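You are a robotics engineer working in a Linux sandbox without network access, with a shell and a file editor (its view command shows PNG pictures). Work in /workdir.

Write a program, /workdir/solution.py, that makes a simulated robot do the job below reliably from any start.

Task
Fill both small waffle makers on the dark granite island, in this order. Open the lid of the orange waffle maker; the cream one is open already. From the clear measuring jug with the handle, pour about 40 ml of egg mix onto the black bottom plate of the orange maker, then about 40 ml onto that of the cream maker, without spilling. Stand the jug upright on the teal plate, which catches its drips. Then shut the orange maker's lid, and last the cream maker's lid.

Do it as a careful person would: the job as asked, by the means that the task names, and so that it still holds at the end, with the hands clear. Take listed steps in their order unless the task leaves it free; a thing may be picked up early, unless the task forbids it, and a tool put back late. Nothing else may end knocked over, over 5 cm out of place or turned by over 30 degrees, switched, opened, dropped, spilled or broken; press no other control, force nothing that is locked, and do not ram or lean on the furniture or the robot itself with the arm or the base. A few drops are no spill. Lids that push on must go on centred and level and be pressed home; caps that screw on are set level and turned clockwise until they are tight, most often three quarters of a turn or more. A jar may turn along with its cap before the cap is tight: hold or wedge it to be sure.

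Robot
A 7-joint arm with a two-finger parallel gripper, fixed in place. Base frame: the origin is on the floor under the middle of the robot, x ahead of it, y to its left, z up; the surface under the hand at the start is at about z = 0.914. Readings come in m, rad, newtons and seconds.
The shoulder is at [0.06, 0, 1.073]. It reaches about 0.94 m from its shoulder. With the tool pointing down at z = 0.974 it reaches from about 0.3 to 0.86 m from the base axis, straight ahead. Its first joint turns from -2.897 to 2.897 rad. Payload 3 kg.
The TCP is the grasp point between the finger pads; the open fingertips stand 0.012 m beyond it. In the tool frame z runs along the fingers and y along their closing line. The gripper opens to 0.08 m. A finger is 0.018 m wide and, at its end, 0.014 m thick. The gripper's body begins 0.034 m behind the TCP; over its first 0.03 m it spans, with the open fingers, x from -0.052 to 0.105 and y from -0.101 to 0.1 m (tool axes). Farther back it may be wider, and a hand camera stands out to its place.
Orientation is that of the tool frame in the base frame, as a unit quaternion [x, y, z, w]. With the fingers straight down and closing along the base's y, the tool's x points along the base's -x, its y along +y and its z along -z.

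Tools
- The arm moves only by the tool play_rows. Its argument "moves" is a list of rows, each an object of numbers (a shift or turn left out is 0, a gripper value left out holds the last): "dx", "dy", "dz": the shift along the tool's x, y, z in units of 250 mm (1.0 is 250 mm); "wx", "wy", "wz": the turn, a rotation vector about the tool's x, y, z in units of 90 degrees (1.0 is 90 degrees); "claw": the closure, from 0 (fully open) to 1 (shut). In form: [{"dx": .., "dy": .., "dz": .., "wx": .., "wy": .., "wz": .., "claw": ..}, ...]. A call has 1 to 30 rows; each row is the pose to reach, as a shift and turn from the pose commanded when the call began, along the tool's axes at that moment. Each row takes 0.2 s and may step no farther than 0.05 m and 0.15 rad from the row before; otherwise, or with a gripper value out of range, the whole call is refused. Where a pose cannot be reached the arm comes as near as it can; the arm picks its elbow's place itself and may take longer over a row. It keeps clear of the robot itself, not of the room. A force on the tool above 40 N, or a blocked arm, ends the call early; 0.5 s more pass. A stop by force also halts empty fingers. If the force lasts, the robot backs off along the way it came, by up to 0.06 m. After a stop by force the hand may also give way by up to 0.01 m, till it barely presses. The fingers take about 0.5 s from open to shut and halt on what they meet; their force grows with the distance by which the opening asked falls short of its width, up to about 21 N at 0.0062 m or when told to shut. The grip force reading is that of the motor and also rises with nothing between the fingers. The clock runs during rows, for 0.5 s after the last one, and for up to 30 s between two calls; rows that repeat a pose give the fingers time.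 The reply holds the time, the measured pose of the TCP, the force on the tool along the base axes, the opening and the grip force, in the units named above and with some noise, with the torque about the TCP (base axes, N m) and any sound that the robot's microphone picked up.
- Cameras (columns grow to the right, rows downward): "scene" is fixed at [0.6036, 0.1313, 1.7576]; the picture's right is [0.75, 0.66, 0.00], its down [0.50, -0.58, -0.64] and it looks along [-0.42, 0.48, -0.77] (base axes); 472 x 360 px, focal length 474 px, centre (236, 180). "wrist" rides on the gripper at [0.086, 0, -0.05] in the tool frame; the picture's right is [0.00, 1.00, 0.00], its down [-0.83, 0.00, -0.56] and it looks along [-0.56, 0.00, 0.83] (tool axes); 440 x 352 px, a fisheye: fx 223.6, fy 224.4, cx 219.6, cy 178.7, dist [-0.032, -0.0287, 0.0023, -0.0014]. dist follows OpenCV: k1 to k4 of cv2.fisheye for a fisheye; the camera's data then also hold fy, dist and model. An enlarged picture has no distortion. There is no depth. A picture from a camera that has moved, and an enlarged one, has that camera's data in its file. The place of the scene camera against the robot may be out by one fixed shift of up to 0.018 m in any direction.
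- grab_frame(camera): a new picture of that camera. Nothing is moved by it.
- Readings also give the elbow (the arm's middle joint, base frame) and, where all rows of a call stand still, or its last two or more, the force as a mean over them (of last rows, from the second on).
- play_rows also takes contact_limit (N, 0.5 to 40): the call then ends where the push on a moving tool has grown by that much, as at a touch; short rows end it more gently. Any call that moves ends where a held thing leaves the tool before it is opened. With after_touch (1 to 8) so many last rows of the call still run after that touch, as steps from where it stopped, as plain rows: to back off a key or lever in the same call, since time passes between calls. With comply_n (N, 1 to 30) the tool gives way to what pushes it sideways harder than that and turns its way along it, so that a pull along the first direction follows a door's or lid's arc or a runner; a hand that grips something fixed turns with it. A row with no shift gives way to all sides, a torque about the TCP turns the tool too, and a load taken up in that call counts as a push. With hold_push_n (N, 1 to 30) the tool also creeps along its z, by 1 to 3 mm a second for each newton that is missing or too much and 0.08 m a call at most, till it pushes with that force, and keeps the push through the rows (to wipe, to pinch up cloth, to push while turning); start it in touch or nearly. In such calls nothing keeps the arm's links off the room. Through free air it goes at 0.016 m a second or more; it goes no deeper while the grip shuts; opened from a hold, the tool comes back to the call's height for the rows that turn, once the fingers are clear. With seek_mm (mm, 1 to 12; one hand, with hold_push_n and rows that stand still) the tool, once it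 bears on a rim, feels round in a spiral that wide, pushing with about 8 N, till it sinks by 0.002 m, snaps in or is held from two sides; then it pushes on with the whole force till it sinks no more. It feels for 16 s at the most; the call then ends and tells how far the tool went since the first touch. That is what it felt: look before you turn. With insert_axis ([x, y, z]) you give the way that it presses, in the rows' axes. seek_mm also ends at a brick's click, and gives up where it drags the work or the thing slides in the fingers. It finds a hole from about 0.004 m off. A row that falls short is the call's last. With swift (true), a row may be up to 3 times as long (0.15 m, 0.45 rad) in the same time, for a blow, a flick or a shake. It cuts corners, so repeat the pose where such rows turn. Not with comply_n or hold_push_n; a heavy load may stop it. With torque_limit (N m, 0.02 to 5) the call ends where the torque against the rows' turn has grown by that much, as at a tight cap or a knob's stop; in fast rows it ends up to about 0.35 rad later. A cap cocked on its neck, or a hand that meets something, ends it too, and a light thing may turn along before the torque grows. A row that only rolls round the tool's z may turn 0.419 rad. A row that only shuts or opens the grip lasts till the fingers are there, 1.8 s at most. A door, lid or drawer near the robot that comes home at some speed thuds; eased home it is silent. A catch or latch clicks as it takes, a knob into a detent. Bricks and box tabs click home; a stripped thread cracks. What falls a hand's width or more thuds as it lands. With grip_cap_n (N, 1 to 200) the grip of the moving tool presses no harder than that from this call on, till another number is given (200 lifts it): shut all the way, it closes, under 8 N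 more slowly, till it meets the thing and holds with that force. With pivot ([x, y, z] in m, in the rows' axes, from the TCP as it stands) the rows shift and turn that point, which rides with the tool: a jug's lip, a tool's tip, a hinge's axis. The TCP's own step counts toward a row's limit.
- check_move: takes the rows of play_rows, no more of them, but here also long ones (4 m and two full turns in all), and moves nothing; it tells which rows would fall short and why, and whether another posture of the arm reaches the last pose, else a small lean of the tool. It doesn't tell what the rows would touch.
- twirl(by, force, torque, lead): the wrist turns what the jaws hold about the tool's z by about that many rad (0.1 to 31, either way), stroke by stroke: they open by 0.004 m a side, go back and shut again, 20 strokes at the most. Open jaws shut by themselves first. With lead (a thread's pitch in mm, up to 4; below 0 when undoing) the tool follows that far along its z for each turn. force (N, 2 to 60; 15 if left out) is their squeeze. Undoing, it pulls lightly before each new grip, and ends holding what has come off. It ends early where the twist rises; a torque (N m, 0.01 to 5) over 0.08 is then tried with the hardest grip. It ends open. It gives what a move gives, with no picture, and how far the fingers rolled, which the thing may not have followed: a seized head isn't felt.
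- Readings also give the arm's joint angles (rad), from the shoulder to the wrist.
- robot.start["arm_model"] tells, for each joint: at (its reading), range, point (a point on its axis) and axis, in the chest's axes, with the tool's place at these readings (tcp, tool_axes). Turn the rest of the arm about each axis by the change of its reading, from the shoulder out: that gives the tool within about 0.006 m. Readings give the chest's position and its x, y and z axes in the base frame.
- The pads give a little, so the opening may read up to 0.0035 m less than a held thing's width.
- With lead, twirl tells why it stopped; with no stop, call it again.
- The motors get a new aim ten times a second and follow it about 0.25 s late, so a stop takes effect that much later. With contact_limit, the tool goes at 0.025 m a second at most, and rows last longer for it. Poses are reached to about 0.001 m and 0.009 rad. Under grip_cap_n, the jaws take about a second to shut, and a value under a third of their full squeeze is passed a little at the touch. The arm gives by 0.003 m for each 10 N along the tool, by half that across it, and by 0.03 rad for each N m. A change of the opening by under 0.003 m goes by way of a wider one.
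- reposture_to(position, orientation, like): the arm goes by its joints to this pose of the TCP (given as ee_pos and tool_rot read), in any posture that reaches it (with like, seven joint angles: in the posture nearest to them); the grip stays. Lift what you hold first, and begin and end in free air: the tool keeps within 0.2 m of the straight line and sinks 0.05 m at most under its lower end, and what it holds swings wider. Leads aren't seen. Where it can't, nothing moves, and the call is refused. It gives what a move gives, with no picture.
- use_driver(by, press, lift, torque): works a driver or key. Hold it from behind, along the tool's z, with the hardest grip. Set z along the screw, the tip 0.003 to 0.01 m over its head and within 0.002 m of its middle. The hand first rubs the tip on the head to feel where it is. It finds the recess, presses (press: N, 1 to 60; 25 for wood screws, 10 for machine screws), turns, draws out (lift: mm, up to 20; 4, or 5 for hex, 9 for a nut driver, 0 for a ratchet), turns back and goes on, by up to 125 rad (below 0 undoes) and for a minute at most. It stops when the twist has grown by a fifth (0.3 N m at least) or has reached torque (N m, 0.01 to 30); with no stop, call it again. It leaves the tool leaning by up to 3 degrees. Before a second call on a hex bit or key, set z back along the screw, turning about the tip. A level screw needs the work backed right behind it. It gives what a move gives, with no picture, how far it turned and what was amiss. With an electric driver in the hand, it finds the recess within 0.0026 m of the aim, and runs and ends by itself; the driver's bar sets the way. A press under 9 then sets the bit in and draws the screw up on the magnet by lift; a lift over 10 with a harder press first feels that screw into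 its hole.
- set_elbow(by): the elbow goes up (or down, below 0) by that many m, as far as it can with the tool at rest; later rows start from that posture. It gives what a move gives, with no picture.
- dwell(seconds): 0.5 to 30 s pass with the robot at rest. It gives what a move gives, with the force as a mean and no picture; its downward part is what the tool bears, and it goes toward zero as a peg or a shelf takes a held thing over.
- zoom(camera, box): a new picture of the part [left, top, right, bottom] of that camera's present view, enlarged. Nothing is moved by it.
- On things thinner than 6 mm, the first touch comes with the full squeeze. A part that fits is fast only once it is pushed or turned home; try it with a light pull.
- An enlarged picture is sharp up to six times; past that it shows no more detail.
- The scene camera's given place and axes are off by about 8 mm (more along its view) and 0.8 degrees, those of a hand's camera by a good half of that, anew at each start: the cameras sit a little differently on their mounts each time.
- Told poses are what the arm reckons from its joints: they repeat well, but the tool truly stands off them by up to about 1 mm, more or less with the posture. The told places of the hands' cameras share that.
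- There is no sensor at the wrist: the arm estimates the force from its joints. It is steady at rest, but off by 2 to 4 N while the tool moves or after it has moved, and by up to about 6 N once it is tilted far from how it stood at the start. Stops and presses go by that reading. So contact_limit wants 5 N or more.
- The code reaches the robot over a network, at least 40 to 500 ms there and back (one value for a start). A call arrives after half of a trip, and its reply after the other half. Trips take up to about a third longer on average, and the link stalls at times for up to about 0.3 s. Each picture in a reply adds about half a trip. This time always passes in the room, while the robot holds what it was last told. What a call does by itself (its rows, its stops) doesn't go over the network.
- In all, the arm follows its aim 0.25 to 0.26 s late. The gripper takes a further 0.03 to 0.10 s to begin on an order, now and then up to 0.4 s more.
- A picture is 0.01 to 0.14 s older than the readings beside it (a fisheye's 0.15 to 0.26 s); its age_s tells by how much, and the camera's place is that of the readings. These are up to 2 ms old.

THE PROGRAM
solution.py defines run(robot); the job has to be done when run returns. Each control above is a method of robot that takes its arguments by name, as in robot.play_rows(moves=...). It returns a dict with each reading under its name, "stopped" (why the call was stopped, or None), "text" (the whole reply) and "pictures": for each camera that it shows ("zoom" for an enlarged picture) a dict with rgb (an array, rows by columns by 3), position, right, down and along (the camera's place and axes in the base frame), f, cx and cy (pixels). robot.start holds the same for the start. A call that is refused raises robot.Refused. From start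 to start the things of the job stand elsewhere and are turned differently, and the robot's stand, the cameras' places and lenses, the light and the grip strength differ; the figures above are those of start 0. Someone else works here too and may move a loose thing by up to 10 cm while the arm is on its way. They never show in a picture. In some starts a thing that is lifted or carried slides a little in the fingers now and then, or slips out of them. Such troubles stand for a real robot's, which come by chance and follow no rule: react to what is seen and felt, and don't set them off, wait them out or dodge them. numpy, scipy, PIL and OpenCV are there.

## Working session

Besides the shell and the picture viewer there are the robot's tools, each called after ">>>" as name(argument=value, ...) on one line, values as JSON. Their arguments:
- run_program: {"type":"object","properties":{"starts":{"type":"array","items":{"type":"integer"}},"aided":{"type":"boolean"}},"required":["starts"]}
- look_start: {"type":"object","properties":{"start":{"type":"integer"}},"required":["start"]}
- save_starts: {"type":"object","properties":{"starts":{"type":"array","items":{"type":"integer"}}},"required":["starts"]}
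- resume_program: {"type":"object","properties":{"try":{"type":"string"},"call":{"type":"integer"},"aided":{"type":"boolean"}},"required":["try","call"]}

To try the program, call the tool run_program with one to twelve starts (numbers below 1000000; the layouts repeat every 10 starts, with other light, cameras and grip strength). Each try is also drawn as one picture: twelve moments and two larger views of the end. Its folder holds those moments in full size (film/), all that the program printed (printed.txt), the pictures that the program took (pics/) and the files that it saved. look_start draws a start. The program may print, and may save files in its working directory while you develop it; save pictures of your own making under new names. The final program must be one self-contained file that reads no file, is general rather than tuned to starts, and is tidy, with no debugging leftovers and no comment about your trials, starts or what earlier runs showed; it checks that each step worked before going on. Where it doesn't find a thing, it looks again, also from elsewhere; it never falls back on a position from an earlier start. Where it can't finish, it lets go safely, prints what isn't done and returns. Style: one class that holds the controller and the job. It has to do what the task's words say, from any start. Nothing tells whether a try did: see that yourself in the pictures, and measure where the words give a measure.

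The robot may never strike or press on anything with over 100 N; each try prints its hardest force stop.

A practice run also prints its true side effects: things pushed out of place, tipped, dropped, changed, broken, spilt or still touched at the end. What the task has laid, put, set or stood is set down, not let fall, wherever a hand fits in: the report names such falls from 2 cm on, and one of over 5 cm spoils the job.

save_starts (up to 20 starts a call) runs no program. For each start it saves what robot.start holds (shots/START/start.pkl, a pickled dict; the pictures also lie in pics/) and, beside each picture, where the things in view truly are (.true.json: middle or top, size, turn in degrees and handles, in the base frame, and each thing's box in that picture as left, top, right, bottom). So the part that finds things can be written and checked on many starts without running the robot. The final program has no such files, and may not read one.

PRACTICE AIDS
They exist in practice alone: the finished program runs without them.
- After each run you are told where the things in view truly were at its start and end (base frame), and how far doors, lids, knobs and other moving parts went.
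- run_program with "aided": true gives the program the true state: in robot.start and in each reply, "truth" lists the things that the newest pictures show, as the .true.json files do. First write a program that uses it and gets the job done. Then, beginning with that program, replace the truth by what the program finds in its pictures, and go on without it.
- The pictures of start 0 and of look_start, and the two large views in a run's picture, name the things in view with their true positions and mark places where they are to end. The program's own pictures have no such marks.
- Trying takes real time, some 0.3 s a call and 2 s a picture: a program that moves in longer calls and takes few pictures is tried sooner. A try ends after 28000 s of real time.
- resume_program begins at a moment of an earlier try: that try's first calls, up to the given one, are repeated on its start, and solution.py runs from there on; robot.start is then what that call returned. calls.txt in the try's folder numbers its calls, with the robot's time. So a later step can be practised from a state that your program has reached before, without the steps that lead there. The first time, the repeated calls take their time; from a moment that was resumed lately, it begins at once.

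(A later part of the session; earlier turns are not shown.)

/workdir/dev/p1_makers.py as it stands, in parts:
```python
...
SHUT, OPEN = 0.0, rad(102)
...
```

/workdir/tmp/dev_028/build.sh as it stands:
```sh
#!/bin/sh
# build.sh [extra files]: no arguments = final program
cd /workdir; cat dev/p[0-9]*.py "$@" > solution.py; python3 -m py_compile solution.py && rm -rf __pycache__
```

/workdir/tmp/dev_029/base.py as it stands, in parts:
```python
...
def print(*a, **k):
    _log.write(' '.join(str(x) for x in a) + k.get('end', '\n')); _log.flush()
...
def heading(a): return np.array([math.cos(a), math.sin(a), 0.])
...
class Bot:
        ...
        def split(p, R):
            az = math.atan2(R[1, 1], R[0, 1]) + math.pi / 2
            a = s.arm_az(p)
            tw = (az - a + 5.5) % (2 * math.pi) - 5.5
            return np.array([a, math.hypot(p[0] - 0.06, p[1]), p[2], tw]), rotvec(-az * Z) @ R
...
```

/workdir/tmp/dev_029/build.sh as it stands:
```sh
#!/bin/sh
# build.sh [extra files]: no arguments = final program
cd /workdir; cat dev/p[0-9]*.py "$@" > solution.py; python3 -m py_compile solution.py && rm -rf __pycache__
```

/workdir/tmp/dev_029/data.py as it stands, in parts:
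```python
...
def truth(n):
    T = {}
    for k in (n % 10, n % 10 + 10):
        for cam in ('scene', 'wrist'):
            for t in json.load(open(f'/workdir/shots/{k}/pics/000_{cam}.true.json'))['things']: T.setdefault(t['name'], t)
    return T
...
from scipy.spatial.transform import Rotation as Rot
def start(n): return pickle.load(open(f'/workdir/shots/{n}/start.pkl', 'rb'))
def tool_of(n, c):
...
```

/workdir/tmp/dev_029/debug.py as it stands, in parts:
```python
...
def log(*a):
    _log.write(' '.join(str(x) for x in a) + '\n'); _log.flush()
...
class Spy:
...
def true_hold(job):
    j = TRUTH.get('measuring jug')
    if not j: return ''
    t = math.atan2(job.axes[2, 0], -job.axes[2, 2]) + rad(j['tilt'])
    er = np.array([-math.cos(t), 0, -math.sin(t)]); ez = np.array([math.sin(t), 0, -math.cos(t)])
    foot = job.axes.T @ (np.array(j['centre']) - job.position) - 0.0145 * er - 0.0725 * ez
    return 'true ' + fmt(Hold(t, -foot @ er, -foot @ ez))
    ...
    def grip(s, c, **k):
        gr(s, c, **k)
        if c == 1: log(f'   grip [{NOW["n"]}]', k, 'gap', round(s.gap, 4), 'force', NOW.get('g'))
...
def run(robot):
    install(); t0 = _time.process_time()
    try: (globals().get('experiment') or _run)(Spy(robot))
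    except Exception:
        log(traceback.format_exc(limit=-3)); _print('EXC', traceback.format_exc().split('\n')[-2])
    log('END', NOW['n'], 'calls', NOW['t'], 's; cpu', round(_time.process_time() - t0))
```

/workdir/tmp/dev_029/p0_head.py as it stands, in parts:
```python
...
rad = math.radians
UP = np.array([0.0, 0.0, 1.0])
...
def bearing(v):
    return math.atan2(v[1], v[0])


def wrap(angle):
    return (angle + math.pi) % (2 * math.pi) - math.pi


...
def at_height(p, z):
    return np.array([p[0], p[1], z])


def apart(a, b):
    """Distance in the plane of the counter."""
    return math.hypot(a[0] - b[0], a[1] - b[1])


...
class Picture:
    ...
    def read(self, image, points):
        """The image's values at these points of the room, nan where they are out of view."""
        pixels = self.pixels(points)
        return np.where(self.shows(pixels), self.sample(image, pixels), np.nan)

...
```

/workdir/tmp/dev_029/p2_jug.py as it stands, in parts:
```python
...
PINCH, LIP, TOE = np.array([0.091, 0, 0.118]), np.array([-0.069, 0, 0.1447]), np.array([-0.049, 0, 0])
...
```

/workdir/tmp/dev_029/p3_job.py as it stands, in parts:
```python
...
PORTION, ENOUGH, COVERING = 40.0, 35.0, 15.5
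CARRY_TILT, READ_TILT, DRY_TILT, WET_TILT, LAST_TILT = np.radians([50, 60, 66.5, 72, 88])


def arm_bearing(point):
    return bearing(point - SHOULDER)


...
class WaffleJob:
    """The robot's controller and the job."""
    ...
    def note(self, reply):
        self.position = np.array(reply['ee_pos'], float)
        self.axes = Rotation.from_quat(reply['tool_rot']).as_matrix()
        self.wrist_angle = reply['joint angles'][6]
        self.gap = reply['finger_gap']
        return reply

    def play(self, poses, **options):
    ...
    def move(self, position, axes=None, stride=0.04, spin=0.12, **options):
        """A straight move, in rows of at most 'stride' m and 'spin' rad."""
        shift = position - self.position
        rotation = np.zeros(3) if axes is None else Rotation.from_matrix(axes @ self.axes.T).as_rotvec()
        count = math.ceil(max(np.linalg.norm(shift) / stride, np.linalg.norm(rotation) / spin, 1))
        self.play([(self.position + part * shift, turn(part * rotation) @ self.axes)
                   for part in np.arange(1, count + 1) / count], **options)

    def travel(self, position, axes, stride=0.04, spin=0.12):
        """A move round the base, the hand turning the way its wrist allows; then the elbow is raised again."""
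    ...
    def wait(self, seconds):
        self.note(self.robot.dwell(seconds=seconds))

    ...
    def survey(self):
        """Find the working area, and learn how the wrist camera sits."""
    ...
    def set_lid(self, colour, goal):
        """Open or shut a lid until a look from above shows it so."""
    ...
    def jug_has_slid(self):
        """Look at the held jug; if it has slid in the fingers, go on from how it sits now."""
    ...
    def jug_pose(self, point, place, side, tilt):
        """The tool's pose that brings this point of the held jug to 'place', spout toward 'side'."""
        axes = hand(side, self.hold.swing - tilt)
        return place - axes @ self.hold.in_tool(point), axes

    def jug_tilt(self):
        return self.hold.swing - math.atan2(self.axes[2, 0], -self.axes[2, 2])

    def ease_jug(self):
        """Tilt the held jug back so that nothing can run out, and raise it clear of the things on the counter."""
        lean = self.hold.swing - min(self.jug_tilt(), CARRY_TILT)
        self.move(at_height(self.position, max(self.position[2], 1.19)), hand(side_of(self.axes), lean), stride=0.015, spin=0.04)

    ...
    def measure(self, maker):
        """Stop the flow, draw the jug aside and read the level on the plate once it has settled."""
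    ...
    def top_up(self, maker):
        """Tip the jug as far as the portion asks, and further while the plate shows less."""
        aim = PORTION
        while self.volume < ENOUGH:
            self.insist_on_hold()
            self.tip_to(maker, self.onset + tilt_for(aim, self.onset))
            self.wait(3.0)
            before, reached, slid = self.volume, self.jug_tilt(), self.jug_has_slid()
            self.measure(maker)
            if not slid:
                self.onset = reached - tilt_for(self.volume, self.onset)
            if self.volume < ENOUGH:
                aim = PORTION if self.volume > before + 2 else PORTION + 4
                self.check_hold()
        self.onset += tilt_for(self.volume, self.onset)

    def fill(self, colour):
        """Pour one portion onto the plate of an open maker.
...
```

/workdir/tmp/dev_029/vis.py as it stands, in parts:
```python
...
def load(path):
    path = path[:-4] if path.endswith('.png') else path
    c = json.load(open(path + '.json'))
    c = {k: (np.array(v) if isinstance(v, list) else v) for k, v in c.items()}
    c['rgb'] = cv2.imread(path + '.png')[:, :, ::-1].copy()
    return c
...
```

```bash
cd /workdir; for n in 30 31 32 33 34 35 36 37 38 39 40 41; do echo $n $(grep "read_volume" runs/029_start$n/log.txt | awk '{print $4}') $(grep calibrate runs/029_start$n/log.txt | awk '{print $NF}' ) "| holds" $(grep -c " hold " runs/029_start$n/log.txt) $(grep -c "hold None" runs/029_start$n/log.txt) $(grep "SHORT\|STOP\|TROUBLE" runs/029_start$n/log.txt | cut -c1-100); done; cat dev/e12.py
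```

```text
30 37.915 35.941 571) | holds 16 0
31 38.935 39.571 580) | holds 17 0
32 38.447 37.210 650) | holds 16 0
33 43.195 38.383 239) | holds 17 0
34 39.767 38.577 509) | holds 18 0
35 43.792 40.660 613) | holds 17 0
36 39.101 37.914 563) | holds 17 0
37 36.562 38.090 551) | holds 16 0
38 40.920 38.977 533) | holds 18 0
39 42.086 40.083 575) | holds 18 0
40 42.715 38.593 547) | holds 17 0
41 39.412 41.944 512) | holds 16 0
def dump(b):
    lip = (-0.068, 0.145); az = b.arm_az(b.p) - 0.6
    P = np.array([0.06, 0, 1.1]) + 0.5 * heading(b.arm_az(b.p) - 0.45)
    b.go(*b.jug_pose(az, 50, at(P, 1.15), lip), dp=0.02, da=0.05)
    b.go(*b.jug_pose(az, 110, P, lip), dp=0.02, da=0.04); b.robot.dwell(seconds=15); b.wrist()
def fill(b, name, tilts, wait):
    O, fa = b.maker(name); az = fa + math.pi - 0.4; h = heading(az); lip = (-0.068, 0.145)
    b.go(*b.jug_pose(az, 55, O - 0.03 * h + 0.10 * Z, lip), dp=0.02, da=0.05)
    b.go(*b.jug_pose(az, tilts[0] - 3, O - 0.012 * h + 0.04 * Z, lip), dp=0.01, da=0.03); b.wzoom(O, 0.14)
    for t in tilts:
        b.go(*b.jug_pose(az, t, O - 0.012 * h + 0.035 * Z, lip), dp=0.005, da=0.01)
        for w in wait:
            b.robot.dwell(seconds=w); b.wzoom(O, 0.14)
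        print(name, t, round(b.phi - math.degrees(math.atan2(b.R[2, 0], -b.R[2, 2])), 2), b.r['time'])
    b.go(*b.jug_pose(az, 60, O - 0.012 * h + 0.04 * Z, lip), dp=0.01, da=0.04); b.robot.dwell(seconds=2); b.wzoom(O, 0.14); b.szoom(O, 0.14)
    for back, t in ((0.07, 62), (0.12, 55)):
        b.go(*b.jug_pose(az, t, O - back * h + 0.05 * Z, lip), dp=0.01, da=0.04); b.still(); b.wzoom(O, 0.14)
    b.go(*b.jug_pose(az, 50, O - 0.05 * h + 0.1 * Z, lip), dp=0.02, da=0.04)
def run(robot):
    b = Job(robot); b.claw = 1.0; b.wrist(); b.scene(); b.inhand('start')
    for name, tilts in PLAN: fill(b, name, tilts, (2, 6))
    dump(b)
```

View /workdir/runs/029_start35/film.png

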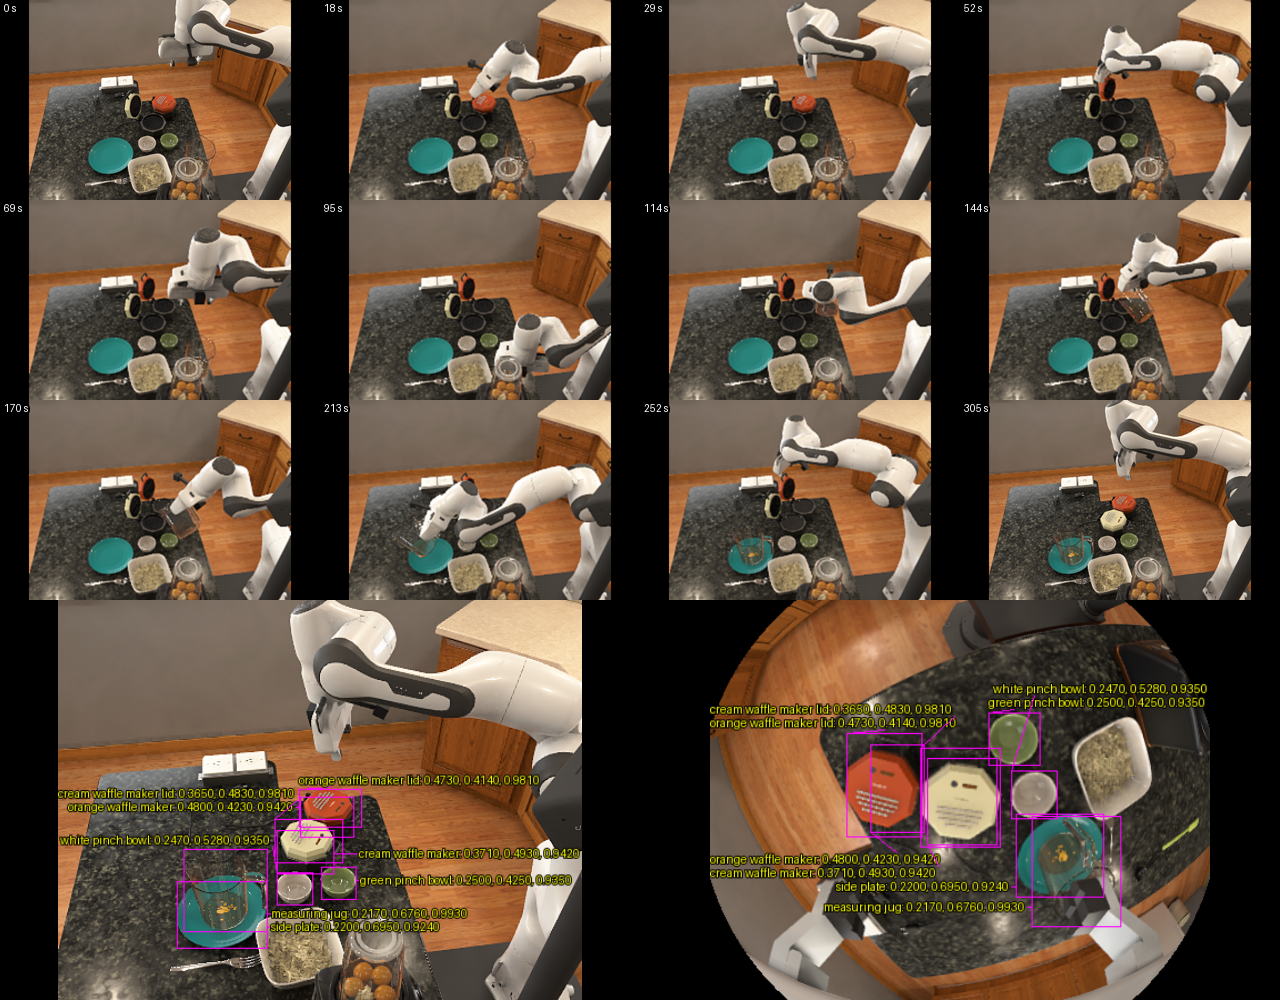

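```bash
cd /workdir && cat > tmp/mv.py <<'E'
import sys; sys.path.insert(0,'tmp')
from hset import *
for d in sorted(glob.glob('runs/02[5-9]_start*')+glob.glob('runs/03*_start*')):
    if not os.path.exists(d+'/log.txt'): continue
    n=int(d.split('start')[1]); t=open(d+'/log.txt').read(); T=truth(n)['measuring jug']
    m=re.search(r'locate Jug\(([-\d.,]+)\)',t)
    if not m: continue
    j=eval(m[1]); c=np.array(T['centre'])-0.0145*heading(rad(T['yaw']))
    print(d[5:], round(1e3*apart(j,c),1), round(math.degrees(wrap(rad(j[2]-T['yaw'])))),end=' | ')
E
python3 tmp/mv.py; echo; ls runs/029_start35; grep -n "> " runs/029_start35/log.txt | cut -c1-100
```

```text
025_start5 0.0 1 | 026_start10 0.7 0 | 026_start11 0.2 -4 | 026_start12 0.7 -2 | 026_start13 0.7 -4 | 026_start14 1.5 1 | 026_start15 1.2 2 | 026_start16 1.4 0 | 026_start17 0.9 2 | 026_start18 1.3 -4 | 026_start19 1.1 4 | 027_start10 0.8 0 | 027_start11 0.9 -1 | 027_start12 0.9 -2 | 027_start13 1.8 -2 | 027_start14 1.8 0 | 027_start15 0.9 1 | 027_start16 1.3 -1 | 027_start17 1.0 1 | 027_start18 1.6 0 | 027_start19 1.4 -1 | 028_start10 1.0 1 | 028_start11 1.8 -1 | 028_start16 1.8 1 | 028_start17 0.7 -1 | 028_start18 2.0 0 | 028_start19 1.0 -2 | 028_start22 0.5 0 | 028_start23 1.8 0 | 028_start24 0.1 1 | 028_start25 1.1 1 | 029_start30 0.8 -1 | 029_start31 2.9 -1 | 029_start32 1.5 -1 | 029_start33 1.6 -1 | 029_start34 1.7 -1 | 029_start35 0.5 2 | 029_start36 1.8 1 | 029_start37 1.3 0 | 029_start38 1.2 -1 | 029_start39 1.8 0 | 029_start40 0.8 -1 | 029_start41 1.7 -1 | 
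calls.txt
film
film.png
log.txt
pics
printed.txt
solution.py
1:[0 0s] > survey (.)
7:[20 24s] > set_lid (. orange 1.780)
10:[25 33s] > swing_lid (. orange Maker(0.4753,0.4128,-127.3,lid 0) 1.780)
14:[44 60s] > set_lid (. cream 1.780)
17:[48 65s] > fill (. orange)
19:[48 65s] > take_jug (.)
25:[60 76s] > lift_jug (. Jug(0.1040,0.3237,166.7) 0.000)
29:[73 100s] > let_jug_swing (.)
36:[95 131s] > cover_plate (. Maker(0.4742,0.4150,-127.7,lid 102))
39:   tip [99 135.5s] 66.50 -> 66.73
42:   tip [103 138.2s] 67.73 -> 67.81
45:   tip [107 140.9s] 68.81 -> 68.73
48:   tip [111 143.6s] 69.73 -> 69.74
51:   tip [115 146.0s] 70.24 -> 70.02
54:   tip [119 148.8s] 70.52 -> 70.82
57:[122 150s] > top_up (. Maker(0.4742,0.4150,-127.7,lid 102))
58:   tip [123 151.7s] 72.82 -> 72.69
60:[126 156s] > measure (. Maker(0.4742,0.4150,-127.7,lid 102))
63:[131 165s] > fill (. cream)
67:[140 175s] > cover_plate (. Maker(0.3652,0.4856,-119.7,lid 102))
70:   tip [144 179.4s] 72.62 -> 73.03
73:   tip [148 182.1s] 74.03 -> 73.80
76:   tip [152 184.6s] 74.30 -> 74.45
79:[155 186s] > top_up (. Maker(0.3652,0.4856,-119.7,lid 102))
80:   tip [156 187.5s] 76.78 -> 76.73
82:[159 192s] > measure (. Maker(0.3652,0.4856,-119.7,lid 102))
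85:[164 201s] > park_jug (.)
87:[165 203s] > carry_to_plate (.)
90:[174 214s] > stand_jug (. [0.2208 0.694  0.92  ] 1.343)
96:[193 240s] > set_lid (. orange 0.000)
99:[197 245s] > swing_lid (. orange Maker(0.4744,0.4136,-128.0,lid 102) 0.000)
103:[216 273s] > set_lid (. cream 0.000)
106:[220 278s] > swing_lid (. cream Maker(0.3651,0.4850,-119.3,lid 102) 0.000)
```

```bash
cd /workdir && python3 - <<'E'
p='dev/p3_job.py'; s=open(p).read()
s=s.replace("""        self.gap = reply['finger_gap']
""","""        self.gap = reply['finger_gap']
        self.time = reply['time']
""")
s=s.replace("""            self.wait(3.0)
            before, reached, slid = self.volume, self.jug_tilt(), self.jug_has_slid()
            self.measure(maker)
""","""            before, reached, until, slid = self.volume, self.jug_tilt(), self.time + POURING_TIME, False
            while self.time < until and not slid:
                slid = self.jug_has_slid()
            self.measure(maker)
""")
s=s.replace("""np.radians([50, 60, 66.5, 72, 88])
""","""np.radians([50, 60, 66.5, 72, 88])
POURING_TIME = 3.3
""")
open(p,'w').write(s)
E
for n in 30 32 35 37 39; do grep -A3 "> top_up" runs/029_start$n/log.txt | grep -v STATE | cut -c1-40 | tr '\n' ' '; echo; done; grep -n "" runs/029_start35/calls.txt | sed -n 120,130p;  grep -n "" runs/029_start37/calls.txt | sed -n 116,126p
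```

```text
[114 138s] > top_up (. Maker(0.4745,0.51    tip [115 139.9s] 72.48 -> 72.14 [118 145s] hold Hold(80.6,0.0900,0.1248) [118 145s] > measure (. Maker(0.4745,0.5 -- [147 172s] > top_up (. Maker(0.3643,0.58    tip [148 173.8s] 75.94 -> 75.90 [151 178s] hold Hold(80.6,0.0894,0.1244) [151 178s] > measure (. Maker(0.3643,0.5 
[118 150s] > top_up (. Maker(0.4256,0.46    tip [119 152.2s] 72.19 -> 71.93 [122 157s] hold Hold(75.2,0.0906,0.1257) [122 157s] > measure (. Maker(0.4256,0.4 -- [151 187s] > top_up (. Maker(0.3159,0.53    tip [152 189.3s] 75.60 -> 75.48 [155 194s] hold Hold(75.2,0.0905,0.1256) [155 194s] > measure (. Maker(0.3159,0.5 
[122 150s] > top_up (. Maker(0.4742,0.41    tip [123 151.7s] 72.82 -> 72.69 [126 156s] hold Hold(78.4,0.0855,0.1195) [126 156s] > measure (. Maker(0.4742,0.4 -- [155 186s] > top_up (. Maker(0.3652,0.48    tip [156 187.5s] 76.78 -> 76.73 [159 192s] hold Hold(78.2,0.0877,0.1201) [159 192s] > measure (. Maker(0.3652,0.4 
[119 157s] > top_up (. Maker(0.6278,0.02    tip [120 159.5s] 71.89 -> 71.92 [123 164s] hold Hold(75.3,0.0888,0.1229) [123 164s] > measure (. Maker(0.6278,0.0 -- [152 196s] > top_up (. Maker(0.6013,0.15    tip [153 197.9s] 75.64 -> 75.60 [156 203s] hold Hold(75.9,0.0879,0.1215) [156 203s] > measure (. Maker(0.6013,0.1 
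[123 164s] > top_up (. Maker(0.4729,0.41    tip [124 166.2s] 72.41 -> 72.09 [127 171s] hold Hold(76.1,0.0894,0.1256) [127 171s] > measure (. Maker(0.4729,0.4 -- [156 201s] > top_up (. Maker(0.3630,0.48    tip [157 203.3s] 76.21 -> 76.14 [160 208s] hold Hold(75.9,0.0895,0.1259) [160 208s] > measure (. Maker(0.3630,0.4 
120:120 149.8 s dwell
121:121 150.0 s zoom
122:122 150.3 s zoom
123:123 151.7 s play_rows
124:124 155.3 s dwell
125:125 156.4 s dwell
126:126 156.5 s zoom
127:127 158.6 s play_rows
128:128 160.7 s dwell
129:129 162.5 s play_rows
130:130 165.1 s dwell
116:116 156.2 s play_rows
117:117 157.4 s dwell
118:118 157.6 s zoom
119:119 158.1 s zoom
120:120 159.5 s play_rows
121:121 163.2 s dwell
122:122 164.4 s dwell
123:123 164.5 s zoom
124:124 166.8 s play_rows
125:125 169.0 s dwell
126:126 170.8 s play_rows
```

>>> save_starts(starts=[50,51,52,53,54,55,56,57,58,59])

```text
shots/50: start.pkl, pics/000_scene.true.json, pics/000_wrist.true.json
shots/51: start.pkl, pics/000_scene.true.json, pics/000_wrist.true.json
shots/52: start.pkl, pics/000_scene.true.json, pics/000_wrist.true.json
shots/53: start.pkl, pics/000_scene.true.json, pics/000_wrist.true.json
shots/54: start.pkl, pics/000_scene.true.json, pics/000_wrist.true.json
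shots/55: start.pkl, pics/000_scene.true.json, pics/000_wrist.true.json
shots/56: start.pkl, pics/000_scene.true.json, pics/000_wrist.true.json
shots/57: start.pkl, pics/000_scene.true.json, pics/000_wrist.true.json
shots/58: start.pkl, pics/000_scene.true.json, pics/000_wrist.true.json
shots/59: start.pkl, pics/000_scene.true.json, pics/000_wrist.true.json
```

```bash
cd /workdir && sed -i 's/^POURING_TIME = 3.3/POURING_TIME = 4.1/' dev/p3_job.py && python3 - <<'E'
import pickle, numpy as np
sig={n:np.round(pickle.load(open(f'shots/{n}/start.pkl','rb'))['pictures']['scene']['position'],4).tolist() for n in range(50,60)}
print(sig)
open('dev/x_faults.py','w').write('''
SIG = %r
''' % sig + '''
def dump(job):
    job.ease_jug()
    place, side = job.rest
    job.travel(*job.jug_pose(LIP, at_height(place + 0.08 * heading(side), 1.12), side, rad(50)), stride=0.025, spin=0.08)
    job.move(*job.jug_pose(LIP, at_height(place + 0.08 * heading(side), 1.08), side, rad(112)), stride=0.02, spin=0.04)
    job.wait(15)
def once(name, change, skip=0, when=lambda *a: True):
    f = getattr(WaffleJob, name); left = [skip]
    def g(s, *a, **k):
        if when(*a):
            left[0] -= 1
            if left[0] == -1:
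                log('FAULT', name); a = change(s, *a) or a
        return f(s, *a, **k)
    setattr(WaffleJob, name, g)
def moved(d, ang):
    def maker(s, colour, m, goal):
        m = m._replace(middle=m.middle + d * heading(m.front + (ang if colour == 'orange' else -ang)), front=m.front + 0.15); s.places[colour + ' maker'] = m.middle
        return colour, m, goal
    def jug(s, j, inward):
        j = j._replace(middle=j.middle + d * heading(bearing(s.hub - j.middle) + 0.3)); s.places['jug'] = j.middle
        return j, inward
    def before(s, colour):
        m = s.makers[colour]; s.makers[colour] = m._replace(middle=m.middle + d * heading(m.front + (ang if colour == 'orange' else -ang)))
    def plate(s):
        p = s.places['teal plate']; s.places['teal plate'] = p + d * heading(arm_bearing(p) + math.pi + 1.5 * ang)
    once('swing_lid', maker); once('swing_lid', maker, when=lambda c, m, g: g == SHUT and c == 'orange'); once('swing_lid', maker, when=lambda c, m, g: g == SHUT and c == 'cream')
    once('lift_jug', jug)
    once('approach', before, when=lambda c: c == 'orange'); once('approach', before, when=lambda c: c == 'cream')
    once('carry_to_plate', plate)
def slip(height):
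    mv = WaffleJob.move; left = [1]
    def g(s, position, axes=None, **k):
        if k.get('stride') == 0.008 and left[0]:
            left[0] = 0; log('FAULT slip')
            mv(s, s.position + height / 0.15 * (position - s.position), **k)
            s.grip(0.5); mv(s, s.position + 0.06 * UP); s.grip(1.0)
        return mv(s, position, axes, **k)
    WaffleJob.move = g
def askew():
    tf = twist_for; lj = WaffleJob.lift_jug
    def g(s, *a):
        globals()['twist_for'] = lambda side, p: tf(side + (0.27 if p[2] < 1.1 else 0), p)
        try: return lj(s, *a)
        finally: globals()['twist_for'] = tf
    WaffleJob.lift_jug = g
def experiment(robot):
    here = np.array(robot.start['pictures']['scene']['position'])
    n = min(SIG, key=lambda k: np.linalg.norm(here - SIG[k]))
    if np.linalg.norm(here - SIG[n]) > 0.0005: n = None
    log('MODE', n); job = WaffleJob(robot)
    if n in (50, 57, 53, 55):
        if n == 57: askew()
        job.survey(); job.set_lid('orange', OPEN); job.set_lid('cream', OPEN); job.fill('orange')
        if n in (53, 55): job.fill('cream')
        return dump(job)
    if n == 51: moved(0.1, 0.0)
    if n == 52: moved(0.09, 1.3)
    if n == 54: moved(0.04, 0.8)
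    if n == 56: moved(0.017, 1.5)
    if n == 58: slip(0.03)
    if n == 59: slip(0.015); askew()
    job.run()
''')
E
dev/build.sh dev/debug.py dev/x_faults.py && rm -rf tmp/dev_030 && cp -r dev tmp/dev_030
```

```text
{50: [0.7722, 0.3621, 1.8406], 51: [0.5551, -0.553, 1.6007], 52: [-0.4157, 0.929, 2.0972], 53: [0.4772, -0.0849, 1.6061], 54: [-0.2052, 0.4594, 1.8044], 55: [-0.2251, 0.6206, 1.7729], 56: [-0.6987, 0.5718, 1.9539], 57: [0.6737, -0.4525, 1.668], 58: [-0.4204, 0.3748, 1.6], 59: [-0.6949, 0.3287, 1.8867]}
```

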